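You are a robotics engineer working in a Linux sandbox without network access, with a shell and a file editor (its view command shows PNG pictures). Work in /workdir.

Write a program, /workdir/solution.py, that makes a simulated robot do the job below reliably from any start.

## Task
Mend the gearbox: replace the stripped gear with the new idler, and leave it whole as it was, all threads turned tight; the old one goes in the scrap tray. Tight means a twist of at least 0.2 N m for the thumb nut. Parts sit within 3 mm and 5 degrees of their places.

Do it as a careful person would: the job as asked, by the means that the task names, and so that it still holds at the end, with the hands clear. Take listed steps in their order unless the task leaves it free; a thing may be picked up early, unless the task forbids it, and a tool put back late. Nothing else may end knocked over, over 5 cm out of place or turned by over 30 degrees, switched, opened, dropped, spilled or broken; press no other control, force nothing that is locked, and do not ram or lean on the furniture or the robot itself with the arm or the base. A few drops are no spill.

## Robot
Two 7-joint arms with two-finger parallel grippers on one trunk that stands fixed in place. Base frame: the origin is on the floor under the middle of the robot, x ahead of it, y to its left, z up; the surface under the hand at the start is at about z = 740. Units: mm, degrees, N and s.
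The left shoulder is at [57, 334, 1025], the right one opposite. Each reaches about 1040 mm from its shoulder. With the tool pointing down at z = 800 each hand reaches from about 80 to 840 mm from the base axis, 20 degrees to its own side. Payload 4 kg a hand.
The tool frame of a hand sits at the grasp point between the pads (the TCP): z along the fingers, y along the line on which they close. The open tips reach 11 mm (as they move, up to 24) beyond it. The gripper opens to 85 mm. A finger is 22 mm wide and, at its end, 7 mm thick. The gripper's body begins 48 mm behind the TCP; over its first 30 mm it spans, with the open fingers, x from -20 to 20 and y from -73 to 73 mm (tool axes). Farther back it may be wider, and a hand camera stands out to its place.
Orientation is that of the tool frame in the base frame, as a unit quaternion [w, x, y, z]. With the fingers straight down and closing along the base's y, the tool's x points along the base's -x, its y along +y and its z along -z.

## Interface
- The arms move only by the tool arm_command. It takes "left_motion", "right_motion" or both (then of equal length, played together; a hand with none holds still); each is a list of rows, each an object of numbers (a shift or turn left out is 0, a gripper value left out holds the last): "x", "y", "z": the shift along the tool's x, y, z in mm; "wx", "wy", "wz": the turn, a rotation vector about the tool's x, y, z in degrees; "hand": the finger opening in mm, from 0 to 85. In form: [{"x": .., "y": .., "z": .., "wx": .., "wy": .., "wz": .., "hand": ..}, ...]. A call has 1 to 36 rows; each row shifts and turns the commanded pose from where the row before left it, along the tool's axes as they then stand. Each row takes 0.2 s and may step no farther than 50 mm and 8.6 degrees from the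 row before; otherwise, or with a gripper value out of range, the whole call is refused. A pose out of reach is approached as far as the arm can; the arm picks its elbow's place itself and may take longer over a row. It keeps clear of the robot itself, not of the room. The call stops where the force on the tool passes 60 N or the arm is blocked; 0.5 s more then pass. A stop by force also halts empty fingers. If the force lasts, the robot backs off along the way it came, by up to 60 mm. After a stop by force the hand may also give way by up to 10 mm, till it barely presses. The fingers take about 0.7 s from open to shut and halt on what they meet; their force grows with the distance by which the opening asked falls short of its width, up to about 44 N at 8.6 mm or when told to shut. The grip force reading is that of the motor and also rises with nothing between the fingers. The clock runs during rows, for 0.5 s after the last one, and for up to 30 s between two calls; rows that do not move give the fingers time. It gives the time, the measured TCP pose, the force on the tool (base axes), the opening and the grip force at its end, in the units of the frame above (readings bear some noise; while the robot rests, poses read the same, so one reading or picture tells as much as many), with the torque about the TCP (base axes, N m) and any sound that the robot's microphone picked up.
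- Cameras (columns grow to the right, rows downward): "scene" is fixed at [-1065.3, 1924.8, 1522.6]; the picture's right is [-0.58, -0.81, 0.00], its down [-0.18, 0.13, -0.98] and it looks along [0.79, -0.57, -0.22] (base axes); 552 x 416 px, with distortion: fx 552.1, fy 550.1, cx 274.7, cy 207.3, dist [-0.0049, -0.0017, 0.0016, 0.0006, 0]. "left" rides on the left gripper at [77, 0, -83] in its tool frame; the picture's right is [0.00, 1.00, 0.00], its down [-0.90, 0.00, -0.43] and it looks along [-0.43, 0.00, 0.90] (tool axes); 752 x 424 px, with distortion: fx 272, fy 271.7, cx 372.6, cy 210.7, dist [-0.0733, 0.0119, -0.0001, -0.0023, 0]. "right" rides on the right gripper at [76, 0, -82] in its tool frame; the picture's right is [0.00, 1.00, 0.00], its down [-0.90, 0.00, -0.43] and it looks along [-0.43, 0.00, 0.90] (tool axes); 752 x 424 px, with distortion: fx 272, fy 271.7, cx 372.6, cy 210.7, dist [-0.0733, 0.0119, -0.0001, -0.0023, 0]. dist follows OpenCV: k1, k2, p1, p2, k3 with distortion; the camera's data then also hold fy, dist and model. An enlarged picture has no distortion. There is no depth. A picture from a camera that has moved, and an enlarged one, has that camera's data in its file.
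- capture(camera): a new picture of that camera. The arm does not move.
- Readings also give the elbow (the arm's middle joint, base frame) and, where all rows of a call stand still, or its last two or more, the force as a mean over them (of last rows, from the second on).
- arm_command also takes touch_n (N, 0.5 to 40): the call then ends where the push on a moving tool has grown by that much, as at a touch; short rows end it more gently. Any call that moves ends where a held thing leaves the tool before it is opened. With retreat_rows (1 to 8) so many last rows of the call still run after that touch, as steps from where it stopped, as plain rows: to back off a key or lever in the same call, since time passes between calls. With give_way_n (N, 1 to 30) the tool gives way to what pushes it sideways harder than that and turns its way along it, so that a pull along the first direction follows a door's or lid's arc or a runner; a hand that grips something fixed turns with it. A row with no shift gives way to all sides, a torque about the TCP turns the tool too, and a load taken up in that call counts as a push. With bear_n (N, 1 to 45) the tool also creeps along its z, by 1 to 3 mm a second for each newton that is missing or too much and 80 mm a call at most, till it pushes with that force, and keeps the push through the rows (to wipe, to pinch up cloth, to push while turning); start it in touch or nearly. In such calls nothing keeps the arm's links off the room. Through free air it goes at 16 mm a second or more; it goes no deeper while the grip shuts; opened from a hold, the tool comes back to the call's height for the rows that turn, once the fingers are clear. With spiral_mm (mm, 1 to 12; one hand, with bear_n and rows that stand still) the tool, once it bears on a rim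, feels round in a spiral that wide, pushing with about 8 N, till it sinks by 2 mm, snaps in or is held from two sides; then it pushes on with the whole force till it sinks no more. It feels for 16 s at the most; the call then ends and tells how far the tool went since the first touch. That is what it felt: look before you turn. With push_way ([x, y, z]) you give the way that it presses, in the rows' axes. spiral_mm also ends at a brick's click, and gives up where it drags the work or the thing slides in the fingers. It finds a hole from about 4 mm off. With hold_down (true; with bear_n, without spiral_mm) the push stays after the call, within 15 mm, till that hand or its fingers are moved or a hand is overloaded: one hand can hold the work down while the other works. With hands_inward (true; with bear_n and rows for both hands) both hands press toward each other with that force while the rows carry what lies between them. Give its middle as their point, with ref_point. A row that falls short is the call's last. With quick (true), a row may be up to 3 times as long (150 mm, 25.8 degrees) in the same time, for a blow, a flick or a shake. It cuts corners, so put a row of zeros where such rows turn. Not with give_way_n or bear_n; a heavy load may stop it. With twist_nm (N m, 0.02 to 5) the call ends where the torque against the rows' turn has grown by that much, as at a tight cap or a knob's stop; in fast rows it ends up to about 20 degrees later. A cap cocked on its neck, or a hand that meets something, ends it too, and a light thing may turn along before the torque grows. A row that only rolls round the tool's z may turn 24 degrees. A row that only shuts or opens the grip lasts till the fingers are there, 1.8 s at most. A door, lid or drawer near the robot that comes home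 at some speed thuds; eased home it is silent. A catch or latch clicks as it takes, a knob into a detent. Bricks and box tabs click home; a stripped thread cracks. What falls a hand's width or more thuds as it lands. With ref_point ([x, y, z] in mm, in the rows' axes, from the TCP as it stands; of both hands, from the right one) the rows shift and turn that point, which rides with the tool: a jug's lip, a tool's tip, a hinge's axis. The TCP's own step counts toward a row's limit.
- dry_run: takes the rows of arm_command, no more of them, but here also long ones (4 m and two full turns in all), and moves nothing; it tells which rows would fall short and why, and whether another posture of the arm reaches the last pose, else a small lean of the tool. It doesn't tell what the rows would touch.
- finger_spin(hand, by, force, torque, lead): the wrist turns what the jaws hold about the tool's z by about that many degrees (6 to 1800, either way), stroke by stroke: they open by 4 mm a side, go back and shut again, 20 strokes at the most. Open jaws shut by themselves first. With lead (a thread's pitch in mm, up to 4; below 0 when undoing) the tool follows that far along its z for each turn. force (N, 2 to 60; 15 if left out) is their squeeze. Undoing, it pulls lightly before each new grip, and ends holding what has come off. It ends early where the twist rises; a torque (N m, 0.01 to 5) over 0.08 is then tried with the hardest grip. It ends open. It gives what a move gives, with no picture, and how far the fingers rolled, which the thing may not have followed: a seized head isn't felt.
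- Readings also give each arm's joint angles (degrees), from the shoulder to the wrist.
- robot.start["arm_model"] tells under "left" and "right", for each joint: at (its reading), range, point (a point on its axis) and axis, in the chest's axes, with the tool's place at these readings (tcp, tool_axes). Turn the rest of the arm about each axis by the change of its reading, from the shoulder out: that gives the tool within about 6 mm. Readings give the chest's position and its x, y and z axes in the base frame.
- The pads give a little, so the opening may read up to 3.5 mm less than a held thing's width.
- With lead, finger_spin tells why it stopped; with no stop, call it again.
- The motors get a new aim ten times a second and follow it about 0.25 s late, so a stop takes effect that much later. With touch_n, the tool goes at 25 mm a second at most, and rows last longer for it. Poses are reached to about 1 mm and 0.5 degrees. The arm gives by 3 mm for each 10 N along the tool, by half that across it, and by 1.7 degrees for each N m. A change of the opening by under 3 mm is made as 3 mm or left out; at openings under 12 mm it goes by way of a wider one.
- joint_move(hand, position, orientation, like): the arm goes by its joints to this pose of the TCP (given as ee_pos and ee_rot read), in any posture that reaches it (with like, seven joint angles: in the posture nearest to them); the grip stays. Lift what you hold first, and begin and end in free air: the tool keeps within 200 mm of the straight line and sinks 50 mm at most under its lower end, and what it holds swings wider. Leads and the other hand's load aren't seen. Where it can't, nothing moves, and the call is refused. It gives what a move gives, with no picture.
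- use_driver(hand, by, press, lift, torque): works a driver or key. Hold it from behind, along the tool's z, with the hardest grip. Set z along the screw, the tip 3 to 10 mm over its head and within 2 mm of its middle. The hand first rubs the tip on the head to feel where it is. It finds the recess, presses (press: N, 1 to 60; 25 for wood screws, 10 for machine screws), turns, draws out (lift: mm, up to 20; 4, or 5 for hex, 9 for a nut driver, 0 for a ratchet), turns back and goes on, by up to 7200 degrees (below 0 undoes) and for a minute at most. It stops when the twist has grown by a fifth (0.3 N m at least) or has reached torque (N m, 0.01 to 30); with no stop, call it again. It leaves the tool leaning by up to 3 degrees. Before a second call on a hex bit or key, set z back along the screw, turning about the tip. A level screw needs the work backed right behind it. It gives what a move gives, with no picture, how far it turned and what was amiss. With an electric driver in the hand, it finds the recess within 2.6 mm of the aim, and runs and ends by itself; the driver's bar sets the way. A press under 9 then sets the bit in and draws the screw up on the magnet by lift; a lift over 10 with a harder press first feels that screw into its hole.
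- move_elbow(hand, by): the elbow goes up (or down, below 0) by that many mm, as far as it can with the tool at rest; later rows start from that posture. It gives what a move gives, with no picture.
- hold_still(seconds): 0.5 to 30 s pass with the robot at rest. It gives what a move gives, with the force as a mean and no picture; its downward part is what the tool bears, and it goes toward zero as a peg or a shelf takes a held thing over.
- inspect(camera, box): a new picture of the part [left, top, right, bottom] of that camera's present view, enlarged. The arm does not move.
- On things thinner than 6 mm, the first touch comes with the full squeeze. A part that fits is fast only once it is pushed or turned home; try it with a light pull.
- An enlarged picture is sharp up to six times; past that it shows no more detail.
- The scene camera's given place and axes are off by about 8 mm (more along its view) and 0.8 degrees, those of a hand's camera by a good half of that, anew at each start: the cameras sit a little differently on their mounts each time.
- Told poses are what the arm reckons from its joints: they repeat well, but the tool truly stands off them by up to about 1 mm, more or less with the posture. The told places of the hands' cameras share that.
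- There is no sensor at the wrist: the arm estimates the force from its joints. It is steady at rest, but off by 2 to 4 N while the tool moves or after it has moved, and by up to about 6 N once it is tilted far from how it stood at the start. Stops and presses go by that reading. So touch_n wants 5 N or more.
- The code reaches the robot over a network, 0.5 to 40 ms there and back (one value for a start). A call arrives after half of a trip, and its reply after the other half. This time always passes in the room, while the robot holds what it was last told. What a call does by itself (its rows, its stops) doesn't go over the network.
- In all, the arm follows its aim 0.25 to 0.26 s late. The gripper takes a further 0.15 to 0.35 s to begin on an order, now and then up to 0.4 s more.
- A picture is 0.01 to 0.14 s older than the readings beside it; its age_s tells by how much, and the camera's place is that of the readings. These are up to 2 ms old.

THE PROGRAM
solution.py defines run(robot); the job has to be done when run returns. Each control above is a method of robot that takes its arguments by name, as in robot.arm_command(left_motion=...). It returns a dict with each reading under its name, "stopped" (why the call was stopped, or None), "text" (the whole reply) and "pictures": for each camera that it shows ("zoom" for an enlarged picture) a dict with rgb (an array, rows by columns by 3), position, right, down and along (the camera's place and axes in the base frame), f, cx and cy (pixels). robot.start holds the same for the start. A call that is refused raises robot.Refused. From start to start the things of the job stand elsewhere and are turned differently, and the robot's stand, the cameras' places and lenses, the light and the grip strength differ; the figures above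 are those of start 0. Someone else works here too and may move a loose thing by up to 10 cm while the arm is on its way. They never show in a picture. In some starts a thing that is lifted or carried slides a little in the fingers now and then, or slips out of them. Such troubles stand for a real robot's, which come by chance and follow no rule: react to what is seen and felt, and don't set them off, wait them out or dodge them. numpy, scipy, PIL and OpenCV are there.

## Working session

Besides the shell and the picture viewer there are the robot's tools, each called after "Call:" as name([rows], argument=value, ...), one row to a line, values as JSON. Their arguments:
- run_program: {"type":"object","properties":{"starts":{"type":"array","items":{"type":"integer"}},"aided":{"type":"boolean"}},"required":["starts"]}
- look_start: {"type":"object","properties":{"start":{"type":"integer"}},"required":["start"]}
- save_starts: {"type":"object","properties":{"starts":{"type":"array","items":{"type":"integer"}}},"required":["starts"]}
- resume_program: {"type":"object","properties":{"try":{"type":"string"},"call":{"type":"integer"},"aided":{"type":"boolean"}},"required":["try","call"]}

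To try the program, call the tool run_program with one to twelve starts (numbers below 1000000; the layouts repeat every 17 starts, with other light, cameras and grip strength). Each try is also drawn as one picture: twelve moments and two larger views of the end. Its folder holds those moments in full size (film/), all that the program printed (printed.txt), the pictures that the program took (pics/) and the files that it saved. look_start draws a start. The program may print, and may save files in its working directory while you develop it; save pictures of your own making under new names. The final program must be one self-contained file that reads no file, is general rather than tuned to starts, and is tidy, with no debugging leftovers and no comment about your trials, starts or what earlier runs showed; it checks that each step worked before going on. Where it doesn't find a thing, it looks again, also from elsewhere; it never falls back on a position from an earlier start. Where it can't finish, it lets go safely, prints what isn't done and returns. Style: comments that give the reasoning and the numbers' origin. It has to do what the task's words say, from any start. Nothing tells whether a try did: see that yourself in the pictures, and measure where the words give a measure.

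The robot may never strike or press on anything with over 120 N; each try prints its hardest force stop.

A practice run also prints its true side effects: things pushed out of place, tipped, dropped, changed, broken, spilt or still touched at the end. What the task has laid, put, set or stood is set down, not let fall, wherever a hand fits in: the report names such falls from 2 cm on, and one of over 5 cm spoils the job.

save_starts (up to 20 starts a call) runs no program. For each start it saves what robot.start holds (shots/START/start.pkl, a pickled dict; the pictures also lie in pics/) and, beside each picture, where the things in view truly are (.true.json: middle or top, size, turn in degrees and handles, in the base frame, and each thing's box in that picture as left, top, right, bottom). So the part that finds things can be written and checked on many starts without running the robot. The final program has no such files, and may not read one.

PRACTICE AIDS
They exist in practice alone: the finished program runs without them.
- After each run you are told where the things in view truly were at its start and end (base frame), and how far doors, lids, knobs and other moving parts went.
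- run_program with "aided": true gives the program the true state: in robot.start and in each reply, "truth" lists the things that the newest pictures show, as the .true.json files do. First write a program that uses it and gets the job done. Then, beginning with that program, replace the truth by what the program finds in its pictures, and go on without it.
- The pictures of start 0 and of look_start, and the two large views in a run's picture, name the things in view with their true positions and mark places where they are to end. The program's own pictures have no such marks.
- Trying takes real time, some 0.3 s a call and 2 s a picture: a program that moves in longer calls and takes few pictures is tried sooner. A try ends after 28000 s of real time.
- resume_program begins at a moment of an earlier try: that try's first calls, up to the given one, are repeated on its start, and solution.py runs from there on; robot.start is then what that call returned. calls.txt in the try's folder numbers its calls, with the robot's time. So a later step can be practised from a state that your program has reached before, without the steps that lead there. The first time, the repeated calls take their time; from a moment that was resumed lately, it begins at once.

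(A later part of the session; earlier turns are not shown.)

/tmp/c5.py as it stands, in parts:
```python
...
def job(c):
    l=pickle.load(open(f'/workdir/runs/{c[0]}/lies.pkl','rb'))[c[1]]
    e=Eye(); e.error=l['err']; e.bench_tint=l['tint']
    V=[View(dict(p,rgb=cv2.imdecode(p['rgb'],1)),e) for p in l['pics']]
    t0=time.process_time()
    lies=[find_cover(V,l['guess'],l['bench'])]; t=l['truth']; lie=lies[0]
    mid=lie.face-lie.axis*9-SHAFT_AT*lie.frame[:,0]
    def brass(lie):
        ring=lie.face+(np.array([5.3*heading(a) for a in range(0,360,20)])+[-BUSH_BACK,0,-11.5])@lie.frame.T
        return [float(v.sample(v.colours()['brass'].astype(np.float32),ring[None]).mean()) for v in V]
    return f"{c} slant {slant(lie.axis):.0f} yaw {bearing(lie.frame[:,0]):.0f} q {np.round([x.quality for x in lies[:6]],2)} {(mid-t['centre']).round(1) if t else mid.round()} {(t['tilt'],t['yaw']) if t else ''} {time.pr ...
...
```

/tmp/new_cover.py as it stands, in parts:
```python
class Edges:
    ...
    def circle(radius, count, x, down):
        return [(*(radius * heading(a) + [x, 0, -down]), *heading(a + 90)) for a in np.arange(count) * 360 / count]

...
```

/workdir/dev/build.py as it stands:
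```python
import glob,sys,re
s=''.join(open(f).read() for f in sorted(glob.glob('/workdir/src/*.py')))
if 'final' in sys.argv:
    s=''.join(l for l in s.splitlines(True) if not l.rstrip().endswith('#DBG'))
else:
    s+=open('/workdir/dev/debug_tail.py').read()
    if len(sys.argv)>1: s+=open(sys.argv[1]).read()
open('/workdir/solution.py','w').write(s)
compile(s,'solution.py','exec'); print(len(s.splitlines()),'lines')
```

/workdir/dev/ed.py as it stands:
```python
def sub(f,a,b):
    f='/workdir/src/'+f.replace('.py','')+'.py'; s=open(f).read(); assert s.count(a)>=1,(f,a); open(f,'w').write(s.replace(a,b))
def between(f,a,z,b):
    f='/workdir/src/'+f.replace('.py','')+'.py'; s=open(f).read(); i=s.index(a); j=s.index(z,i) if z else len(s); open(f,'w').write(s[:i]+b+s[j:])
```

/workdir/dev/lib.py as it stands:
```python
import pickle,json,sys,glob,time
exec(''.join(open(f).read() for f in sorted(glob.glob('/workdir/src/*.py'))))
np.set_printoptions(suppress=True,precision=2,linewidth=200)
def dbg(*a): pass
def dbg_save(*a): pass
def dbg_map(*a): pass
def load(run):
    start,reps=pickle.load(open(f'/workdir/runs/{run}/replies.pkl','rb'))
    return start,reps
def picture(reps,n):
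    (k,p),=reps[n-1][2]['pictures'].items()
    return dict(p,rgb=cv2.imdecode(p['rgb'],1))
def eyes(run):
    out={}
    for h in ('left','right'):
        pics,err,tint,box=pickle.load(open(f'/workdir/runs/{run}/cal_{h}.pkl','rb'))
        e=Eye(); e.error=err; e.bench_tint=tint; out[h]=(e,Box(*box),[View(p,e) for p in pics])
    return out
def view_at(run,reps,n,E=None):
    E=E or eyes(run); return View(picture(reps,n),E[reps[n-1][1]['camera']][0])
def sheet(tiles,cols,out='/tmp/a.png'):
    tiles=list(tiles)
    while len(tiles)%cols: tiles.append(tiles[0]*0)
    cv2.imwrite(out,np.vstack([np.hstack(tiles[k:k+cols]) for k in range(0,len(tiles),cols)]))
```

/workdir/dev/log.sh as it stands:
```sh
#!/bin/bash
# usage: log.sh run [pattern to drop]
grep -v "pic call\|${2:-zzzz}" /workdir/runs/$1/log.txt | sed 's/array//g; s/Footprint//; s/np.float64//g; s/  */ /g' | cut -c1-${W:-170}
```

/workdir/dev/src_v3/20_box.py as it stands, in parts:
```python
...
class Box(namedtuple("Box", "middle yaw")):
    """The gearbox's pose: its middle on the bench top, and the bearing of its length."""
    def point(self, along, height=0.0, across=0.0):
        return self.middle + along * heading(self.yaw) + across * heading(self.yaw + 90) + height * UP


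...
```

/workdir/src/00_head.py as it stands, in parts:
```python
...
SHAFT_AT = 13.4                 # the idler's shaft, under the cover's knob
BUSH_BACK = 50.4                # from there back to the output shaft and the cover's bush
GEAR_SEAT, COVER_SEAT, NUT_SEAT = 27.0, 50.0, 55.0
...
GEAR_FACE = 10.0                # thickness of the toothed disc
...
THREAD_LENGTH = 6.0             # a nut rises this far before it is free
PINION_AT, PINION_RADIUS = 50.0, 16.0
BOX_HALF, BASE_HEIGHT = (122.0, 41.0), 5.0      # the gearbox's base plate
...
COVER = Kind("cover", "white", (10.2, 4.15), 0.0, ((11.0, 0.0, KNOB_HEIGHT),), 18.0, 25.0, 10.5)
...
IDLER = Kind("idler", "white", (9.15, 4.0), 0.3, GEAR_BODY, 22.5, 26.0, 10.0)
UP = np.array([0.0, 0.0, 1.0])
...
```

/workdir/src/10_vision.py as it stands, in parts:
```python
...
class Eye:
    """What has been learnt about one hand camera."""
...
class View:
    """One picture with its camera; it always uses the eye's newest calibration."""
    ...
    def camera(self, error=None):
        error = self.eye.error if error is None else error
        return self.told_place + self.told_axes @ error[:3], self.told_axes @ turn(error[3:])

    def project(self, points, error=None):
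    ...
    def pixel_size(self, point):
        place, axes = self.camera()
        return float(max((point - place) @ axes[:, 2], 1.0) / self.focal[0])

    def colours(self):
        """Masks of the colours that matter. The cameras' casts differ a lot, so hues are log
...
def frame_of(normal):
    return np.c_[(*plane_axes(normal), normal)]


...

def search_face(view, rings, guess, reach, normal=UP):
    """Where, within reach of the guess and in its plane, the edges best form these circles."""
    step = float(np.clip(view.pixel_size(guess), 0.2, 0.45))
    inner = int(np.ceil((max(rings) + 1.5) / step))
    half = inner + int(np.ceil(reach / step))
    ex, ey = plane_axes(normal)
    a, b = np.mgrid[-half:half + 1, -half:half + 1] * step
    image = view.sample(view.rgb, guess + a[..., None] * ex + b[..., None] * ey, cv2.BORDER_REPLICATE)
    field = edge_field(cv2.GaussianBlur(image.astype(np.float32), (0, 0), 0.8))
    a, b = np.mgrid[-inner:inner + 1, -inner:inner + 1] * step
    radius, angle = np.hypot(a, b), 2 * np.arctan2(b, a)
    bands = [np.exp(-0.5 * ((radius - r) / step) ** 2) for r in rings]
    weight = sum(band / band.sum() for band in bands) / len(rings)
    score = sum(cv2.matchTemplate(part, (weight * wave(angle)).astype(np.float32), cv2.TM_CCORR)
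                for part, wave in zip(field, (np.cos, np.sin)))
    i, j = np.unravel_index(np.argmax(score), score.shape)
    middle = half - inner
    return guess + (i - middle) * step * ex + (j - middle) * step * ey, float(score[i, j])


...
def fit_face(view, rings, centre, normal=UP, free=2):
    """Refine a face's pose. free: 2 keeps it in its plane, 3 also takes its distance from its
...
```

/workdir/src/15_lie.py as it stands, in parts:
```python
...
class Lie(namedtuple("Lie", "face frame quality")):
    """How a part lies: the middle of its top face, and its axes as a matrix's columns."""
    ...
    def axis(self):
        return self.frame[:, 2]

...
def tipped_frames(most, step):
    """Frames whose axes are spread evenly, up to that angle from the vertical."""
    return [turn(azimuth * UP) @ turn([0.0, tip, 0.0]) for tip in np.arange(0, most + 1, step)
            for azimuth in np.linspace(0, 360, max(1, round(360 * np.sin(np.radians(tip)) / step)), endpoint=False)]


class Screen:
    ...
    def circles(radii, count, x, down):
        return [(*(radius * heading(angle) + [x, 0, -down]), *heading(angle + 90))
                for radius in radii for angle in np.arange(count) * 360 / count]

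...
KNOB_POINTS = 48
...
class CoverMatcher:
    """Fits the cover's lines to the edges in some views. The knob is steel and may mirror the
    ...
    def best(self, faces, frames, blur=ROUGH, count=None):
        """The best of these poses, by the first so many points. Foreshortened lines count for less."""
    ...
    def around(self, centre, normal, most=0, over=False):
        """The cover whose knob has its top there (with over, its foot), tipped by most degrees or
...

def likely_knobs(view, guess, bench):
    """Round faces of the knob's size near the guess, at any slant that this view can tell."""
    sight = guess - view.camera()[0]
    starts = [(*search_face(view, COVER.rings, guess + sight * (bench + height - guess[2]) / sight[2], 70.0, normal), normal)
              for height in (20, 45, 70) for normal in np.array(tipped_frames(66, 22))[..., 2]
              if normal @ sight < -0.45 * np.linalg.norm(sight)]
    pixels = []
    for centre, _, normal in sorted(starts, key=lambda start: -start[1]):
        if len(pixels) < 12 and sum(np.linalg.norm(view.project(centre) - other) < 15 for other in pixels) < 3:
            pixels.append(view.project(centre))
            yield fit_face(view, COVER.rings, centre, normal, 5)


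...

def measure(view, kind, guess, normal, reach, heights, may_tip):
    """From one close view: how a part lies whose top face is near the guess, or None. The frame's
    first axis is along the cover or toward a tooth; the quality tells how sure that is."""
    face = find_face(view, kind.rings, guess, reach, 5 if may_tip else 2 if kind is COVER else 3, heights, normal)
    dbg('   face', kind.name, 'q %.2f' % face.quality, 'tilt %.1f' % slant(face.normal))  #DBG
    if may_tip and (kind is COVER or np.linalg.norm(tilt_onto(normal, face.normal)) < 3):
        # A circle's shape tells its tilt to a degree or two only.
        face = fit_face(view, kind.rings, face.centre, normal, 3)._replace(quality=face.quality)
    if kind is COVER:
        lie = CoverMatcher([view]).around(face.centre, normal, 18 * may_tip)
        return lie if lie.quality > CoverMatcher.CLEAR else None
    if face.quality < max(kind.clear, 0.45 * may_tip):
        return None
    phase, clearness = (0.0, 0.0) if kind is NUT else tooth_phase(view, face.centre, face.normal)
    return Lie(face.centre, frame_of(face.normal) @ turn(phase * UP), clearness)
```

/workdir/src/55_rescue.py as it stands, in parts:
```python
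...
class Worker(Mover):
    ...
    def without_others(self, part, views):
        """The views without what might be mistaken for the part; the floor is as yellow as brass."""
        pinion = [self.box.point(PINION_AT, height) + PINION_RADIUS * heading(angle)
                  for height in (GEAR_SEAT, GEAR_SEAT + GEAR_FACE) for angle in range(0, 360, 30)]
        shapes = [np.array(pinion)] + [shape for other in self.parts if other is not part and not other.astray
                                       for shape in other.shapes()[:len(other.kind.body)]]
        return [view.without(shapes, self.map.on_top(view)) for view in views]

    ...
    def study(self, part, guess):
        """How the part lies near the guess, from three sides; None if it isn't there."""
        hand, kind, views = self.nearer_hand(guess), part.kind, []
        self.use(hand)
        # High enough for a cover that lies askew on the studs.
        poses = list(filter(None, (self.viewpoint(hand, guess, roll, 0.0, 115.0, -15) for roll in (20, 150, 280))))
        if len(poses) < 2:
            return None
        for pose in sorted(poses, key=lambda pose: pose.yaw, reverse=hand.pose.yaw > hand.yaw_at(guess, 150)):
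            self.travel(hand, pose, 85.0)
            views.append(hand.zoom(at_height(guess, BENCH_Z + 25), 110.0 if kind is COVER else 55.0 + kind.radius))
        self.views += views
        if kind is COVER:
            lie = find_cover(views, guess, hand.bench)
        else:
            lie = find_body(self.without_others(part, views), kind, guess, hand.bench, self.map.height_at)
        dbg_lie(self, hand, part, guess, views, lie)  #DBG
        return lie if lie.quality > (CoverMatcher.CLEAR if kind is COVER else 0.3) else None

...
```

```bash
cd /workdir && cat > /tmp/c7.py <<'E'
exec(open('/workdir/dev/lib.py').read())
for c in [('022_start7',2),('020_start8',4),('020_start8',1),('020_start7',1)]:
    L=pickle.load(open(f'/workdir/runs/{c[0]}/lies.pkl','rb')); l=L[c[1]]
    e=Eye(); e.error=l['err']; e.bench_tint=l['tint']
    V=[View(dict(p,rgb=cv2.imdecode(p['rgb'],1)),e) for p in l['pics']]
    print(c,l['guess'],l['lie'][0],l['lie'][1][:,2])
    m=CoverMatcher(V); K=[]
    for i,view in enumerate(V):
        for knob in likely_knobs(view,l['guess'],l['bench']):
            ray = knob.centre - view.camera()[0]
            faces = knob.centre + np.outer(np.arange(-30, 30), ray / np.linalg.norm(ray))
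            K.append((m.best(faces, np.array([frame_of(knob.normal)] * len(faces)), count=KNOB_POINTS),i,knob))
    K.sort(key=lambda k:-k[0].quality)
    for k,i,kn in K[:14]: print('  ',i,k.face.round(),k.axis.round(2),'%.2f'%k.quality,'q %.2f'%kn.quality,'-> %.2f'%m.around(k.face,k.axis,12).quality)
E
python3 /tmp/c7.py
```

```text
('022_start7', 2) [571.  -69.2 760. ] [562.98 -67.04 771.02] [-0.69  0.    0.72]
   1 [630. -72. 790.] [-0.   -0.02  1.  ] 0.37 q 0.72 -> 0.00
   0 [ 528. -158.  764.] [-0.02 -0.22  0.98] 0.37 q 0.42 -> 0.00
   0 [630. -72. 790.] [-0.05 -0.07  1.  ] 0.37 q 0.78 -> 0.00
   0 [630. -72. 790.] [-0.01  0.01  1.  ] 0.36 q 0.80 -> 0.00
   1 [630. -72. 791.] [-0.12  0.26  0.96] 0.34 q 0.74 -> 0.00
   0 [630. -35. 780.] [ 0.04 -0.03  1.  ] 0.32 q 0.74 -> 0.00
   0 [630. -35. 780.] [ 0.14 -0.13  0.98] 0.31 q 0.72 -> 0.00
   1 [630. -36. 780.] [0.06 0.01 1.  ] 0.30 q 0.74 -> 0.00
   0 [630. -34. 780.] [ 0.15 -0.04  0.99] 0.27 q 0.67 -> 0.00
   1 [631. -81. 775.] [-0.06  0.9   0.43] 0.26 q 0.76 -> 0.17
   0 [636. -57. 767.] [-0.2  -0.93  0.32] 0.25 q 0.67 -> 0.00
   1 [630. -35. 781.] [-0.31  0.27  0.91] 0.25 q 0.81 -> 0.00
   2 [563. -67. 771.] [-0.71  0.09  0.7 ] 0.25 q 0.77 -> 0.41
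   0 [ 630. -122.  791.] [-0.48 -0.11  0.87] 0.25 q 0.72 -> 0.00
('020_start8', 4) [662.72  60.98 763.72] [663.69  62.08 763.53] [0.02 0.01 1.  ]
   1 [629.  69. 790.] [0.   0.01 1.  ] 0.34 q 0.71 -> 0.00
   0 [629.  70. 790.] [-0.02  0.01  1.  ] 0.33 q 0.81 -> 0.00
   2 [629.  70. 789.] [0.01 0.   1.  ] 0.32 q 0.83 -> 0.00
   2 [629.  70. 789.] [0.02 0.02 1.  ] 0.32 q 0.84 -> 0.00
   2 [629.  70. 789.] [0.02 0.03 1.  ] 0.32 q 0.84 -> 0.00
   0 [665.  70. 780.] [0.04 0.12 0.99] 0.30 q 0.83 -> 0.00
   1 [665.  70. 780.] [ 0.06 -0.07  1.  ] 0.30 q 0.83 -> 0.00
   0 [665.  70. 780.] [0.02 0.01 1.  ] 0.30 q 0.87 -> 0.00
   2 [665.  71. 779.] [-0.04 -0.01  1.  ] 0.29 q 0.98 -> 0.00
   2 [665.  71. 779.] [-0.03 -0.01  1.  ] 0.29 q 0.98 -> 0.00
   1 [665.  70. 780.] [ 0.12 -0.02  0.99] 0.29 q 0.74 -> 0.00
   1 [665.  70. 780.] [-0.02 -0.35  0.94] 0.28 q 0.78 -> 0.00
   1 [639.  60. 810.] [-0.05 -0.71  0.7 ] 0.23 q 0.55 -> 0.00
   0 [629.  70. 792.] [0.47 0.16 0.87] 0.23 q 0.55 -> 0.00
('020_start8', 1) [625.31 106.8  811.03] [668.37  57.27 762.71] [0.02 0.04 1.  ]
   0 [666.  70. 780.] [-0.    0.06  1.  ] 0.33 q 0.93 -> 0.00
   2 [628.  70. 790.] [-0.01  0.01  1.  ] 0.33 q 0.74 -> 0.00
   0 [666.  70. 780.] [0.02 0.04 1.  ] 0.32 q 0.93 -> 0.00
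   0 [666.  70. 779.] [0.02 0.04 1.  ] 0.32 q 0.93 -> 0.00
   2 [665.  71. 780.] [-0.02  0.01  1.  ] 0.32 q 0.82 -> 0.00
   1 [665.  70. 780.] [0.09 0.14 0.99] 0.31 q 0.69 -> 0.00
   1 [629.  70. 790.] [-0.04  0.04  1.  ] 0.31 q 0.87 -> 0.00
   1 [628.  70. 790.] [ 0.06 -0.17  0.98] 0.30 q 0.72 -> 0.00
   1 [665.  70. 780.] [0.05 0.12 0.99] 0.30 q 0.82 -> 0.00
   0 [629.  70. 789.] [-0.27  0.12  0.95] 0.27 q 0.57 -> 0.00
   2 [638.  66. 774.] [-0.87  0.37  0.34] 0.24 q 0.84 -> 0.00
   2 [638.  66. 775.] [-0.86  0.37  0.34] 0.24 q 0.83 -> 0.00
   0 [627. 101. 802.] [0.03 0.81 0.59] 0.24 q 0.64 -> 0.38
   1 [667.  65. 802.] [ 0.1  -0.6   0.79] 0.23 q 0.77 -> 0.00
('020_start7', 1) [ 606.5 -127.1  760. ] [629.48 -72.15 786.8 ] [0.64 0.28 0.72]
   2 [ 542. -159.  763.] [-0.07 -0.02  1.  ] 0.42 q 0.64 -> 0.00
   0 [ 542. -159.  762.] [ 0.09 -0.03  1.  ] 0.41 q 0.41 -> 0.00
   0 [ 541. -159.  762.] [ 0.09 -0.01  1.  ] 0.41 q 0.43 -> 0.00
   1 [ 541. -158.  763.] [0.03 0.01 1.  ] 0.40 q 0.52 -> 0.00
   0 [ 542. -159.  762.] [-0.11  0.21  0.97] 0.40 q 0.46 -> 0.00
   2 [ 542. -158.  763.] [0.16 0.08 0.98] 0.36 q 0.58 -> 0.00
   2 [ 542. -158.  762.] [0.15 0.13 0.98] 0.36 q 0.59 -> 0.20
   1 [ 542. -159.  764.] [-0.09  0.36  0.93] 0.35 q 0.55 -> 0.00
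   2 [601. -63. 803.] [-0.89 -0.08  0.44] 0.28 q 0.69 -> 0.39
   2 [600. -64. 804.] [-0.83 -0.01  0.56] 0.28 q 0.79 -> 0.39
   2 [600. -64. 803.] [-0.85 -0.02  0.53] 0.27 q 0.83 -> 0.39
   0 [ 630. -122.  789.] [-0.02 -0.02  1.  ] 0.27 q 0.86 -> 0.00
   0 [ 630. -122.  789.] [-0.05 -0.08  1.  ] 0.26 q 0.66 -> 0.00
   1 [630. -72. 790.] [-0.06 -0.01  1.  ] 0.26 q 0.85 -> 0.00
```

```bash
cd /workdir && cat > /tmp/e3.py <<'E'
import sys; sys.path.insert(0,'/workdir/dev')
from ed import *
between('15_lie','def likely_knobs(','def measure(','''def likely_knobs(view, guess, bench, decoys):
    """Round faces of the knob's size near the guess, at any slant that this view can tell.
    decoys: where other round faces are known to be."""
    sight = guess - view.camera()[0]
    starts = [(*search_face(view, COVER.rings, guess + sight * (bench + height - guess[2]) / sight[2], 70.0, normal, decoys), normal)
              for height in (20, 45, 70) for normal in np.array(tipped_frames(66, 22))[..., 2]
              if normal @ sight < -0.45 * np.linalg.norm(sight)]
    pixels = []
    for centre, _, normal in sorted(starts, key=lambda start: -start[1]):
        if len(pixels) < 12 and sum(np.linalg.norm(view.project(centre) - other) < 15 for other in pixels) < 3:
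            pixels.append(view.project(centre))
            yield fit_face(view, COVER.rings, centre, normal, 5)


def find_cover(views, guess, bench, decoys):
    """How the cover lies near the guess. One view suggests the knob, all of them tell its distance,
    and the bush and the plate's rim tell the rest. The knob looks alike from above and below."""
    matcher, knobs, chosen = CoverMatcher(views), [], []
    for view in views:
        for knob in likely_knobs(view, guess, bench, decoys):
            ray = knob.centre - view.camera()[0]
            faces = knob.centre + np.outer(np.arange(-30, 30), ray / np.linalg.norm(ray))
            knobs.append(matcher.best(faces, np.array([frame_of(knob.normal)] * len(faces)), count=KNOB_POINTS))
    for knob in sorted(knobs, key=lambda knob: -knob.quality):
        if all(np.linalg.norm(knob.face - other) > 4 for other in [*decoys, *(other.face for other in chosen)]):
            chosen.append(knob)
    return max((matcher.around(knob.face, knob.axis, 12, over) for knob in chosen[:8] for over in (False, True)),
               key=lambda lie: lie.quality, default=Lie(guess, np.eye(3), 0.0))


''')
sub('10_vision','''def search_face(view, rings, guess, reach, normal=UP):
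    """Where, within reach of the guess and in its plane, the edges best form these circles."""''','''def search_face(view, rings, guess, reach, normal=UP, decoys=()):
    """Where, within reach of the guess and in its plane, the edges best form these circles;
    but not in line with a decoy."""''')
sub('10_vision','''    i, j = np.unravel_index(np.argmax(score), score.shape)
    middle = half - inner
''','''    middle, eye = half - inner, view.camera()[0]
    for decoy in decoys:
        behind = eye + (decoy - eye) * ((guess - eye) @ normal) / min((decoy - eye) @ normal, -1.0) - guess
        cv2.circle(score, (int(behind @ ey / step) + middle, int(behind @ ex / step) + middle), int(7 / step), 0, -1)
    i, j = np.unravel_index(np.argmax(score), score.shape)
''')
sub('55_rescue','''            lie = find_cover(views, guess, hand.bench)
''','''            hubs = [hand.box.point(SHAFT_AT - BUSH_BACK, GEAR_SEAT + IDLER.height), hand.box.point(PINION_AT, PINION_TOP)]
            lie = find_cover(views, guess, hand.bench, hubs + [other.face for other in self.parts if other is not part])
''')
sub('00_head','PINION_AT, PINION_RADIUS = 50.0, 16.0','PINION_AT, PINION_RADIUS, PINION_TOP = 50.0, 16.0, 40.0')
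sub('55_rescue','for height in (GEAR_SEAT, GEAR_SEAT + GEAR_FACE) for angle','for height in (GEAR_SEAT, PINION_TOP) for angle')
E
python3 /tmp/e3.py; python3 - <<'E'
s=open('/tmp/c5.py').read()
s=s.replace("l['bench'])]","l['bench'],[B.point(-37,49.5),B.point(50,40)]+[w[:24].mean(0) for w in l['wipe'][::2]])]").replace("    t0=time.process_time()","    B=Box(*l['box']); t0=time.process_time()")
open('/tmp/c5.py','w').write(s)
E
OMP_NUM_THREADS=1 python3 /tmp/c5.py;  python3 dev/build.py dev/drop_any.py
```

```text
('022_start2', 5) slant 130 yaw 65 q [0.16] [270.4 153.9 775.5] (0, 3.0) 13s
('022_start7', 6) slant 178 yaw 99 q [0.62] [0.1 0.5 0.3] (178, -81.0) 12s
('022_start7', 2) slant 44 yaw 90 q [0.41] [ 0.2 -0.5  0.6] (44, -90.0) 13s
('020_start2', 0) slant 1 yaw 90 q [0.53] [-0.7 -1.  -1.5] (0, -90.0) 13s
('020_start2', 2) slant 173 yaw 124 q [0.63] [-0.9 -1.  -1.3] (173, -56.0) 13s
('020_start3', 0) slant 0 yaw 93 q [0.6] [-0.3  0.8  0.1] (0, -87.0) 13s
('020_start3', 1) slant 3 yaw 85 q [0.62] [0.1 1.  0.4] (3, -95.0) 13s
('020_start7', 0) slant 0 yaw 90 q [0.61] [-0.5  0.1  0.3] (0, -90.0) 13s
('020_start7', 1) slant 51 yaw 90 q [0.39] [-0.7  0.7 -0.2] (53, -90.0) 13s
('020_start7', 2) slant 11 yaw -70 q [0.14] [ 66.8 -16.7  68.1] (5, -87.0) 13s
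('020_start7', 4) slant 129 yaw 37 q [0.11] [  94.7 -129.1   82.7] (5, -87.0) 13s
('020_start8', 0) slant 58 yaw -0 q [0.46] [0.7 0.6 0.2] (58, 180.0) 13s
('020_start8', 1) slant 54 yaw 0 q [0.38] [0.3 0.9 0.1] (58, 180.0) 12s
('020_start8', 2) slant 57 yaw 0 q [0.4] [0.5 0.2 0.4] (58, 180.0) 14s
('020_start8', 4) slant 57 yaw 0 q [0.4] [0.9 0.1 0.6] (57, 180.0) 14s
('021_start19', 0) slant 0 yaw 90 q [0.53] [630.  65. 800.]  13s
('021_start23', 0) slant 0 yaw 91 q [0.52] [703.  16. 749.]  14s
('021_start23', 1) slant 1 yaw 89 q [0.48] [744.  16. 749.]  14s
2240 lines
```

Call:
run_program(starts=[0,2,8,10], aided=true)

```text
start 0: the program ran to its end; ended at 889 s after 357 calls; force stops 0; side effects: none; picture: runs/023_start0/film.png
truly, at the start (base frame, mm): output gear middle [630.0, 28.0, 778.0], turned -90.0 degrees; idler middle [675.0, 267.0, 751.0], turned 72.0 degrees; gearbox cover middle [630.0, 65.0, 799.0], turned -90.0 degrees; thumb nut middle [630.0, 149.0, 805.0], turned -90.0 degrees; thumb nut middle [630.0, -19.0, 805.0], turned -90.0 degrees; stripped gear middle [630.0, 78.0, 778.0], turned -83.0 degrees; steer scrap top [640.0, -155.0, 744.0], turned -90.0 degrees; scrap tray middle [640.0, -155.0, 752.0], turned -90.0 degrees; drive shoe middle [570.0, 435.0, 759.0], turned -90.0 degrees; sampler barrel middle [655.0, 405.0, 780.0], turned -90.0 degrees; leaflet middle [898.0, -7.0, 873.0], turned -75.0 degrees
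truly, at the end (base frame, mm): output gear middle [630.0, 28.0, 778.0], turned -87.0 degrees; idler middle [675.0, 267.0, 751.0], turned 72.0 degrees; gearbox cover middle [540.0, 75.0, 749.0], turned -90.0 degrees; thumb nut middle [588.0, 232.0, 749.0], turned 145.0 degrees; thumb nut middle [554.0, -103.0, 749.0], turned 118.0 degrees; stripped gear middle [742.0, -120.0, 766.0], turned 76.0 degrees; steer scrap top [640.0, -155.0, 744.0], turned -90.0 degrees; drive shoe middle [570.0, 435.0, 759.0], turned -90.0 degrees; sampler barrel middle [655.0, 405.0, 780.0], turned -90.0 degrees
FAILED take the cover off the stripped gear couldn't be stood upright
time 888.6 calls 357 cpu 49

start 2: the program ran to its end; ended at 1010 s after 447 calls; force stops 0; side effects: none; picture: runs/023_start2/film.png
truly, at the start (base frame, mm): output gear middle [630.0, 28.0, 778.0], turned -90.0 degrees; idler middle [545.0, 8.0, 751.0], turned -57.0 degrees; gearbox cover middle [630.0, 65.0, 799.0], turned -90.0 degrees; thumb nut middle [630.0, 149.0, 805.0], turned -90.0 degrees; thumb nut middle [630.0, -19.0, 805.0], turned -90.0 degrees; stripped gear middle [630.0, 78.0, 778.0], turned -83.0 degrees; steer scrap top [640.0, -155.0, 744.0], turned -90.0 degrees; sampler barrel middle [655.0, 405.0, 780.0], turned -90.0 degrees; drive shoe middle [570.0, 435.0, 759.0], turned -90.0 degrees; leaflet middle [796.0, 142.0, 873.0], turned -87.0 degrees; scrap tray middle [640.0, -155.0, 752.0], turned -90.0 degrees
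truly, at the end (base frame, mm): output gear middle [630.0, 28.0, 778.0], turned -90.0 degrees; idler middle [545.0, 8.0, 751.0], turned -57.0 degrees; gearbox cover middle [541.0, 148.0, 749.0], turned -90.0 degrees; thumb nut middle [613.0, 281.0, 749.0], turned 160.0 degrees; thumb nut middle [552.0, -103.0, 749.0], turned 71.0 degrees; stripped gear middle [625.0, -69.0, 755.0], turned -32.0 degrees; steer scrap top [640.0, -164.0, 744.0], turned -88.0 degrees; drive shoe middle [570.0, 435.0, 759.0], turned -90.0 degrees; sampler barrel middle [655.0, 405.0, 780.0], turned -90.0 degrees
Trying again: the right arm didn't get where it was going (None).
FAILED put the stripped gear in the scrap tray the stripped gear couldn't be stood upright
time 1010.3 calls 447 cpu 62

start 8: the program ran to its end; ended at 730 s after 309 calls; force stops 0; side effects: none; picture: runs/023_start8/film.png
truly, at the start (base frame, mm): output gear middle [578.0, 70.0, 778.0], turned -180.0 degrees; idler middle [837.0, 10.0, 751.0], turned 63.0 degrees; gearbox cover middle [615.0, 70.0, 799.0], turned -180.0 degrees; thumb nut middle [699.0, 70.0, 805.0], turned -180.0 degrees; thumb nut middle [531.0, 70.0, 805.0], turned -180.0 degrees; stripped gear middle [628.0, 70.0, 778.0], turned -172.0 degrees; steer scrap top [611.0, -28.0, 744.0], turned -167.0 degrees; leaflet middle [624.0, -259.0, 873.0], turned 178.0 degrees; scrap tray middle [611.0, -28.0, 752.0], turned -167.0 degrees
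truly, at the end (base frame, mm): 
FAILED take the cover off the stripped gear couldn't be stood upright
time 730.2 calls 309 cpu 43

start 10: the program ran to its end; ended at 902 s after 349 calls; force stops 0; side effects: none; picture: runs/023_start10/film.png
truly, at the start (base frame, mm): output gear middle [680.0, 78.0, 778.0], turned -90.0 degrees; idler middle [766.0, 289.0, 751.0], turned 171.0 degrees; gearbox cover middle [680.0, 115.0, 799.0], turned -90.0 degrees; thumb nut middle [680.0, 199.0, 805.0], turned -90.0 degrees; thumb nut middle [680.0, 31.0, 805.0], turned -90.0 degrees; stripped gear middle [680.0, 128.0, 778.0], turned -83.0 degrees; steer scrap top [690.0, -105.0, 744.0], turned -90.0 degrees; scrap tray middle [690.0, -105.0, 752.0], turned -90.0 degrees; drive shoe middle [620.0, 485.0, 759.0], turned -90.0 degrees; sampler barrel middle [705.0, 455.0, 780.0], turned -90.0 degrees
truly, at the end (base frame, mm): output gear middle [680.0, 78.0, 778.0], turned -90.0 degrees; idler middle [766.0, 289.0, 751.0], turned 171.0 degrees; gearbox cover middle [589.0, 136.0, 749.0], turned -90.0 degrees; thumb nut middle [636.0, 279.0, 749.0], turned 129.0 degrees; thumb nut middle [600.0, -32.0, 749.0], turned 67.0 degrees; stripped gear middle [764.0, 26.0, 755.0], turned 119.0 degrees; steer scrap top [690.0, -105.0, 744.0], turned -90.0 degrees; sampler barrel middle [705.0, 455.0, 780.0], turned -90.0 degrees; leaflet middle [997.0, 63.0, 873.0], turned -100.0 degrees; drive shoe middle [620.0, 485.0, 759.0], turned -90.0 degrees; scrap tray middle [690.0, -105.0, 752.0], turned -90.0 degrees
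Trying again: the left arm didn't get where it was going (None).
While setting it down: the left arm didn't get where it was going (stopped in row 2 (left hand): the arm was blocked; the commanded pose is now the measured one).
FAILED take the cover off the stripped gear couldn't be stood upright
While clearing up: the stripped gear couldn't be set down.
time 901.9 calls 349 cpu 48
```

```bash
cd /workdir && for s in 0 2; do echo == $s; W=150 dev/log.sh 023_start$s "stroke\|calibrated\|   call\|bush\|travel\|^ *File\|^ *[~^]\| face \|close\|^ *self\.\|^ *job\.\|^ *return\|^ *hand" | sed -n '/take the cover off/,$p' | head -56; done
```

```text
== 0
 308 ===== take the cover off
 318 examine cover (([629.97, 77.76, 808.42]), ([ 0.12, -0.19, -0.39]), 'yaw 89.6', 'q 0.65')
 332 set down cover [540.09 89.4 758.8 ] above -0.3 True
 336 examine cover (([540.1 , 88.6 , 758.55]), ([-0.9 , 0.02, -0.26]), 'yaw 89.6', 'q 0.65')
 346 set down cover [540.09 89.4 758.8 ] above 0.7 True
 350 examine stripped gear (([628.59, 77.8 , 793.29]), ([-1.27, -0.15, 2.98]), 'yaw 7.4', 'q 0.60')
 351 examine stripped gear (([628.44, 77.9 , 793.52]), ([-1.82, 0.22, 3.22]), 'yaw 7.4', 'q 0.59')
 359 RECOVERED stripped gear 0
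 364 DROPPED at [627.6 -10.1 861.6]
 371 candidates stripped gear [(0.91, ([625., 7.])), (0.4, ([643., 7.])), (0.38, ([605., 10.])), (0.36, ([ 660., -118.])), (0.33, ([ 625., -130.]))]
 382 LIE 0 stripped gear [616.6 2.9 792.8] slant 41 az -120 q 0.50 | err [-0. -1. 1.] tilt 39
 382 hold cost 1.7 left handle 0 to 0 lean 0 from yaw 120 [-35.51 -20.5 0. ] open 32.0 covered 10.1
 396 rescue stripped gear touched False [-0.3 -0.42 -0.07] w 19.9
 407 set down stripped gear [ 540. -176. 763.3] above 0.0 True
 421 examine stripped gear (([ 539.84, -176.52, 764.38]), ([-0.36, 0.78, 1.08]), 'yaw 1.8', 'q 0.67')
 428 RECOVERED stripped gear 1
 436 DROPPED at [623.9 13. 859.9]
 443 candidates stripped gear [(0.83, ([606., 88.])), (0.31, ([ 644., -167.])), (0.27, ([ 659., -117.])), (0.24, ([544., 38.])), (0.23, ([599., 108.])
 461 LIE 1 stripped gear [602.9 76. 797.8] slant 18 az -36 q 0.63 | err [ 4. -1. 13.] tilt 161
 461 hold cost 0.6 left handle 0 to 0 lean -10 from yaw 144 [ 0. -8.26 0. ] open 32.0 covered 8.9
 473 rescue stripped gear touched False [ 0.23 -0.49 -0.5 ] w 0.0
 488 LIE 2 stripped gear [604.7 75.4 796.8] slant 17 az -48 q 0.63 | err [ 4. -3. 13.] tilt 164
 488 hold cost 0.7 left handle 0 to 0 lean 10 from yaw -19 [8.58 5.09 0. ] open 32.0 covered 8.9
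 497 rescue stripped gear touched False [0.11 0.01 0.13] w 0.0
 510 LIE 3 stripped gear [605. 75.9 796.8] slant 17 az -48 q 0.63 | err [ 4. -2. 13.] tilt 165
 510 hold cost 0.7 left handle 0 to 0 lean -10 from yaw 176 [-12.17 -2.41 0. ] open 32.0 covered 8.9
 520 rescue stripped gear touched False [-0.07 0.5 0.26] w 0.0
 535 LIE 4 stripped gear [608.7 88.9 794.8] slant 31 az 19 q 0.56 | err [ 6. 1. 11.] tilt 159
 535 hold cost 1.4 left handle 0 to 0 lean -10 from yaw 156 [ 21.71 -12.59 0. ] open 31.9 covered 8.9
 549 rescue stripped gear touched False [-0.45 -0.07 -0.32] w 0.0
 564 LIE 5 stripped gear [608.7 82.3 795.3] slant 28 az -16 q 0.59 | err [ 7. -1. 11.] tilt 146
 564 hold cost 1.9 left handle 0 to 0 lean -40 from yaw 164 [ 0. 11.92 0. ] open 31.9 covered 7.7
 577 rescue stripped gear touched False [ 0.54 -0.68 0.24] w 0.0
 592 LIE 6 stripped gear [606.8 90.9 782.3] slant 135 az 169 q 0.56 | err [ 2. -0. -1.] tilt 136
 592 hold cost 29.3 left handle 1 to 90 lean -30 from yaw -11 [ 0. -15.4 0. ] open 64.0 covered 10.0
 603 rescue stripped gear touched False [-0.13 -0.14 1.29] w 51.7
 618 set down stripped gear [732. -44. 763.3] above -3.6 True
 642 LIE 7 stripped gear [731.4 -42.7 765.5] slant 87 az -13 q 0.42 | err [ 0. -1. -0.] tilt 90
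 642 hold cost 23.0 right handle 1 to 90 lean 0 from yaw -12 [29.96 -3.6 0. ] open 64.0 covered 10.0
 659 rescue stripped gear touched False [ 0.71 -0.84 0.04] w 46.4
 665 set down stripped gear [ 744. -116. 763.] above -1.5 True
 677 LIE 8 stripped gear [ 742. -117.8 766. ] slant 90 az -14 q 0.42 | err [0. 0. 0.] tilt 90
 677 hold cost 25.0 right handle 1 to 90 lean 0 from yaw -14 [30. -0.5 0. ] open 63.6 covered 10.0
 694 rescue stripped gear touched False [-0.46 0.1 0.54] w 48.8
 700 set down stripped gear [ 744. -116. 763.] above -1.0 True
 712 LIE 9 stripped gear [ 743.6 -114.4 764.5] slant 90 az -14 q 0.43 | err [ 1. 1. -1.] tilt 90
 712 hold cost 27.0 right handle 1 to 90 lean 0 from yaw -14 [30. -0.5 0. ] open 63.6 covered 10.0
 730 rescue stripped gear touched False [0.2 0.14 0.44] w 51.7
 736 set down stripped gear [ 744. -116. 763.] above -2.1 True
 748 LIE 10 stripped gear [ 744.5 -115.4 766. ] slant 90 az -14 q 0.45 | err [ 0. -0. 0.] tilt 90
 748 hold cost 29.0 right handle 1 to 90 lean 0 from yaw -14 [30. -0.5 0. ] open 63.6 covered 10.0
 765 rescue stripped gear touched False [ 0.09 -0.11 0.44] w 51.7
 771 set down stripped gear [ 744. -116. 763.] above -1.8 True
 783 LIE 11 stripped gear [ 744.3 -112.4 764.5] slant 90 az -14 q 0.43 | err [ 0. -0. 2.] tilt 90
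 783 hold cost 31.0 right handle 1 to 90 lean 0 from yaw -14 [30. -0.5 0. ] open 63.6 covered 10.0
 802 rescue stripped gear touched False [ 0.09 -0.53 -0.16] w 52.1
== 2
 331 ===== take the cover off
 342 examine cover (([629.11, 77.63, 807.54]), ([-0.96, 0.48, 0.12]), 'yaw 90.2', 'q 0.49')
 355 set down cover [539.95 161.4 757.42] above -0.1 True
 359 examine cover (([540.78, 161.12, 756.87]), ([ 0.7 , -0.08, -0.54]), 'yaw 89.8', 'q 0.55')
 368 set down cover [539.95 161.4 757.42] above -0.4 True
 373 examine stripped gear (([627.91, 77.69, 792.83]), ([-2.16, 0.54, 3.91]), 'yaw -7.0', 'q 0.60')
 374 examine stripped gear (([628.46, 77.47, 791.99]), ([-1.43, -0.28, 3.07]), 'yaw -7.0', 'q 0.62')
 382 RECOVERED stripped gear 0
 388 DROPPED at [ 618.9 -137.4 813.2]
 409 candidates stripped gear [(0.84, ([ 634., -135.])), (0.35, ([ 629., -150.]))]
 419 LIE 0 stripped gear [ 634.9 -139.4 752.9] slant 155 az -144 q 0.73 | err [-3. -3. -2.] tilt 0
 419 hold cost 45.7 left handle 1 to 90 lean -40 from yaw 24 [ -6.57 -25.34 0. ] open 63.9 covered 10.0
 440 rescue stripped gear touched True [-5.45 -1.6 12.92] w 65.0
 464 LIE 1 stripped gear [ 639.5 -133.7 760.9] slant 21 az 30 q 0.67 | err [2. 0. 6.] tilt 0
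 464 hold cost 2.4 right handle 0 to 0 lean 28 from yaw -275 [ 18.62 -16.36 0. ] open 31.9 covered 7.1
 474 rescue stripped gear touched False [ 2.34 -0.38 4.33] w 0.0
 487 LIE 2 stripped gear [ 636.6 -130.7 762.4] slant 26 az 45 q 0.65 | err [1. 1. 7.] tilt 0
 487 hold cost 2.6 right handle 0 to 0 lean -48 from yaw -123 [-6.74 22.46 0. ] open 31.9 covered 8.3
 500 rescue stripped gear touched False [ 0.69 -0.67 3.34] w 0.0
 515 LIE 3 stripped gear [ 632.6 -127.7 759.9] slant 25 az 29 q 0.66 | err [ 4. -1. 5.] tilt 0
 515 hold cost 5.5 right handle 0 to 0 lean -56 from yaw -102 [-23.79 40.47 0. ] open 31.9 covered 10.1
 530 rescue stripped gear touched False [0.6 0.75 3.5 ] w 6.8
 536 set down stripped gear [ 744. -128. 762.88] above 12.0 True
 544 MISHAP the right arm didn't get where it was going (None)
 548 examine stripped gear (([ 737.66, -129.19, 764.32]), ([-7.36, -2.22, 1.44]), 'yaw -6.8', 'q 0.71')
 554 RECOVERED stripped gear 1
 563 DROPPED at [639.6 -76.5 882. ]
 576 candidates stripped gear [(0.75, ([605., -72.])), (0.59, ([ 627., -129.])), (0.38, ([ 625., -144.])), (0.37, ([620., -72.])), (0.3, ([ 670., -184
 587 LIE 4 stripped gear [606.1 -70.5 754.4] slant 11 az 68 q 0.60 | err [2. 2. 0.] tilt 7
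 587 hold cost 0.4 right handle 0 to 0 lean -10 from yaw -127 [ 2.82 -0.6 0. ] open 32.0 covered 8.9
 599 rescue stripped gear touched False [ 0.59 0.43 -0.14] w 20.5
 607 set down stripped gear [ 540. -176. 762.88] above 1.4 True
 615 examine stripped gear (([ 536.4 , -173.9 , 764.46]), ([-4.1 , 1.06, 1.58]), 'yaw -6.3', 'q 0.74')
 622 RECOVERED stripped gear 2
 628 DROPPED at [639.3 -12. 861.1]
 628 ===== put the stripped gear in the scrap tray
 636 candidates stripped gear [(0.82, ([629., -70.])), (0.4, ([ 649., -170.])), (0.31, ([ 664., -122.])), (0.29, ([614., -72.])), (0.28, ([547., 106.]
 646 LIE 5 stripped gear [628.8 -74.5 764.9] slant 35 az -83 q 0.70 | err [ 1. -6. 11.] tilt 164
 646 hold cost 2.0 right handle 0 to 0 lean -10 from yaw -98 [-9.55 44.1 0. ] open 32.0 covered 8.9
 660 rescue stripped gear touched False [ 0.01 -0.05 0.27] w 0.0
 676 LIE 6 stripped gear [627.6 -77.5 765.9] slant 51 az -72 q 0.63 | err [ 3. -8. 11.] tilt 137
 676 hold cost 6.3 right handle 0 to 0 lean 34 from yaw -50 [23.13 12.41 0. ] open 31.9 covered 7.1
 691 rescue stripped gear touched False [0.02 0.25 0.56] w 0.0
 705 LIE 7 stripped gear [628.3 -77.3 765.9] slant 51 az -72 q 0.63 | err [ 3. -8. 11.] tilt 137
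 705 hold cost 6.7 right handle 0 to 0 lean 0 from yaw -72 [ 0. 51.2 0. ] open 31.9 covered 10.1
 720 rescue stripped gear touched False [0.26 0.28 0.43] w 0.0
 736 LIE 8 stripped gear [628. -77.2 765.9] slant 51 az -72 q 0.63 | err [ 3. -8. 11.] tilt 137
 736 hold cost 6.8 right handle 0 to 0 lean -20 from yaw -240 [-12.19 -29.79 0. ] open 31.9 covered 7.7
 746 rescue stripped gear touched False [-0.03 -0.24 0.5 ] w 0.0
 758 LIE 9 stripped gear [628.2 -77.5 765.9] slant 51 az -72 q 0.63 | err [ 3. -9. 11.] tilt 137
 758 hold cost 7.3 right handle 0 to 0 lean -10 from yaw -266 [ 12.64 -39.63 0. ] open 31.9 covered 8.9
 778 rescue stripped gear touched False [-0.22 0.03 -0.71] w 0.0
 791 LIE 10 stripped gear [627.8 -77.4 765.9] slant 51 az -72 q 0.63 | err [ 3. -8. 11.] tilt 137
 791 hold cost 7.4 right handle 0 to 0 lean 34 from yaw -72 [-0. 17.2 0. ] open 31.9 covered 7.1
 803 rescue stripped gear touched False [0.44 0.29 0.93] w 0.0
 817 LIE 11 stripped gear [628. -77.2 765.9] slant 51 az -72 q 0.63 | err [ 3. -8. 11.] tilt 137
```

```bash
cd /workdir && for s in 8 10; do echo == $s; W=140 dev/log.sh 023_start$s "stroke\|calibrated\|   call\|bush\|travel\|^ *File\|^ *[~^]\| face \|close\|^ *self\.\|^ *job\.\|^ *return\|^ *hand\|examine\|candid" | sed -n '/take the cover off/,$p' | head -36; done; cat > /tmp/g1.py <<'E'
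exec(open('/workdir/dev/lib.py').read())
tiles=[]
for run,i in (('023_start0',1),('023_start0',7),('023_start2',0),('023_start2',5)):
    l=pickle.load(open(f'/workdir/runs/{run}/lies.pkl','rb'))[i]
    e=Eye(); e.error=l['err']; e.bench_tint=l['tint']
    for p in l['pics']:
        im=cv2.imdecode(p['rgb'],1); v=View(dict(p,rgb=im),e); c=v.project(np.array(l['truth']['centre'])); r=int(42/v.pixel_size(np.array(l['truth']['centre'])))
        t=cv2.resize(cv2.getRectSubPix(im,(2*r,2*r),tuple(map(float,c))),(300,300))[...,::-1]
        m=cv2.resize(cv2.getRectSubPix(v.colours()['beige'].astype(np.uint8)*255,(2*r,2*r),tuple(map(float,c))),(300,300))
        tiles+= [t,np.dstack([m]*3)]
sheet(tiles,6)
E
python3 /tmp/g1.py
```

```text
== 8
 291 ===== take the cover off
 307 set down cover [625.4 160.06 758.63] above -0.4 True
 320 set down cover [625.4 160.06 758.63] above -0.1 True
 334 RECOVERED stripped gear 0
 339 DROPPED at [627.1 18.2 860.6]
 357 LIE 0 stripped gear [610.1 49.7 794.6] slant 28 az 97 q 0.61 | err [ 0. 6. 12.] tilt 159
 357 hold cost 0.9 left handle 0 to 0 lean 0 from yaw 97 [ 0. 28.19 0. ] open 31.9 covered 10.1
 369 rescue stripped gear touched False [-0.45 0.72 0.15] w 0.0
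 384 LIE 1 stripped gear [614.9 51. 793.6] slant 27 az 95 q 0.60 | err [ 1. 6. 11.] tilt 155
 384 hold cost 0.9 left handle 0 to 0 lean 0 from yaw 20 [-26.34 7.06 0. ] open 32.0 covered 10.1
 400 rescue stripped gear touched False [ 0.33 0.15 -0.23] w 0.0
 413 LIE 2 stripped gear [614.9 51.1 794.6] slant 32 az 105 q 0.60 | err [ 1. 6. 12.] tilt 153
 413 hold cost 1.1 left handle 0 to 0 lean 0 from yaw 195 [31.87 -0. 0. ] open 31.9 covered 10.1
 424 rescue stripped gear touched False [0.42 0.41 0.42] w 0.0
 439 LIE 3 stripped gear [615.4 51.3 794.6] slant 32 az 105 q 0.60 | err [ 0. 7. 12.] tilt 151
 439 hold cost 1.1 left handle 0 to 0 lean 0 from yaw 240 [ 22.54 -22.54 0. ] open 31.9 covered 10.1
 454 rescue stripped gear touched False [-0.18 -0.52 0.22] w 0.0
 467 LIE 4 stripped gear [620.9 52.1 792.1] slant 39 az 93 q 0.57 | err [2. 8. 9.] tilt 138
 467 hold cost 1.4 left handle 0 to 0 lean 10 from yaw 65 [-19.06 24.42 0. ] open 32.0 covered 8.9
 479 rescue stripped gear touched False [0.19 0.23 0.23] w 0.0
 494 LIE 5 stripped gear [620. 51.7 791.1] slant 39 az 93 q 0.59 | err [1. 8. 8.] tilt 138
 494 hold cost 2.2 left handle 0 to 0 lean -20 from yaw 260 [ 9.6 -18.16 0. ] open 32.0 covered 7.7
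 504 rescue stripped gear touched False [ 0.71 -0.17 0.83] w 0.0
 516 LIE 6 stripped gear [620.6 52.3 790.6] slant 43 az 90 q 0.57 | err [2. 8. 8.] tilt 137
 516 hold cost 2.3 left handle 0 to 0 lean -40 from yaw 247 [19.98 0.93 0. ] open 32.0 covered 7.7
 532 rescue stripped gear touched False [ 1.65 -0.77 0.98] w 5.9
 545 LIE 7 stripped gear [621.1 52. 790.6] slant 42 az 87 q 0.56 | err [2. 8. 8.] tilt 137
 545 hold cost 2.2 left handle 0 to 0 lean 34 from yaw 76 [-9.93 6.63 0. ] open 31.8 covered 7.1
 556 rescue stripped gear touched False [ 3.29 -0.79 1.15] w 5.9
 571 LIE 8 stripped gear [620.4 52.5 790.6] slant 42 az 87 q 0.57 | err [1. 8. 8.] tilt 137
 571 hold cost 3.8 left handle 0 to 0 lean 10 from yaw 236 [ 21.76 -45.61 0. ] open 31.8 covered 8.9
 582 rescue stripped gear touched False [ 1.26 -0.01 0.31] w 5.9
 596 LIE 9 stripped gear [620.3 51.9 790.6] slant 39 az 93 q 0.58 | err [1. 8. 8.] tilt 137
 596 hold cost 3.0 left handle 0 to 0 lean -20 from yaw 59 [-21.57 53.13 0. ] open 32.0 covered 7.7
 609 rescue stripped gear touched False [ 2.12 -1. 1.01] w 5.0
 624 LIE 10 stripped gear [620.4 52.1 791.6] slant 39 az 93 q 0.58 | err [1. 8. 9.] tilt 137
== 10
 299 ===== take the cover off
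 320 set down cover [587.98 149.4 758. ] above -0.1 True
 333 set down cover [587.98 149.4 758. ] above 0.0 True
 346 RECOVERED stripped gear 0
 352 DROPPED at [690.4 59.4 860.6]
 370 LIE 0 stripped gear [786.9 20.4 753. ] slant 7 az -15 q 0.58 | err [-1. 0. 2.] tilt 0
 379 RECOVERED stripped gear 1
 386 DROPPED at [689.9 46.1 863.4]
 403 LIE 1 stripped gear [747.4 77.6 761. ] slant 22 az -98 q 0.68 | err [-1. -3. 10.] tilt 180
 403 hold cost 1.6 left handle 0 to 0 lean -20 from yaw 110 [-10.91 0.49 0. ] open 31.9 covered 7.7
 417 rescue stripped gear touched False [-0.66 -0.46 -0.41] w 0.0
 432 LIE 2 stripped gear [763.3 16.4 760. ] slant 20 az -52 q 0.49 
 432 hold cost 2.2 left handle 0 to 0 lean -40 from yaw 128 [ 0. 20.08 0. ] open 31.9 covered 7.7
 445 rescue stripped gear touched False [-0.3 -0.95 1.19] w 0.0
 460 LIE 3 stripped gear [759.7 19.4 762. ] slant 26 az 60 q 0.64 | err [ 2. 4. 11.] tilt 180
 460 hold cost 1.8 left handle 0 to 0 lean 20 from yaw -11 [-24.99 -12.07 0. ] open 32.0 covered 7.7
 470 rescue stripped gear touched False [0.43 0.19 0.31] w 0.0
 483 LIE 4 stripped gear [758.2 -3.4 761. ] slant 22 az -63 q 0.67 | err [ 1. -3. 10.] tilt 180
 483 hold cost 2.5 left handle 0 to 0 lean -40 from yaw 157 [-15.83 23.44 0. ] open 32.0 covered 7.7
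 496 rescue stripped gear touched False [0.2 0.59 0.4 ] w 0.0
 511 LIE 5 stripped gear [766.1 14.3 760.5] slant 21 az -60 q 0.66 
 511 hold cost 3.2 right handle 0 to 0 lean 20 from yaw 11 [ 20.72 -13.63 0. ] open 32.0 covered 7.7
 533 rescue stripped gear touched False [0.27 0.95 0.59] w 0.0
 546 LIE 6 stripped gear [760.1 41.3 761.7] slant 22 az 68 q 0.40 | err [ 2. 4. 11.] tilt 180
 546 hold cost 2.8 right handle 0 to 0 lean -40 from yaw -125 [ 5.63 18.76 0. ] open 32.0 covered 7.7
 558 rescue stripped gear touched False [ 0.78 -0.13 0.25] w 0.0
 582 LIE 7 stripped gear [775.2 25.2 760. ] slant 19 az -60 q 0.65 | err [ 2. -3. 9.] tilt 180
 582 hold cost 3.7 right handle 0 to 0 lean -30 from yaw -170 [-18.9 24.03 0. ] open 32.0 covered 7.1
 605 rescue stripped gear touched False [-0.08 0.42 0.39] w 0.0
 620 LIE 8 stripped gear [772.5 56. 760.7] slant 19 az 87 q 0.35 | err [ 3. 4. 10.] tilt 180
 620 hold cost 2.1 left handle 0 to 0 lean -10 from yaw 178 [19.58 9.61 0. ] open 32.0 covered 8.9
 641 rescue stripped gear touched False [ 0.63 -0.48 0.58] w 0.0
 655 LIE 9 stripped gear [762.2 26.7 760. ] slant 19 az -99 q 0.67 
 655 hold cost 2.2 right handle 0 to 0 lean -10 from yaw -146 [-13.51 23.08 0. ] open 31.9 covered 8.9
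 678 rescue stripped gear touched False [-0.18 0.9 -0.24] w 0.0
 693 LIE 10 stripped gear [775.1 51.7 759.2] slant 15 az 67 q 0.40 | err [4. 4. 8.] tilt 180
```

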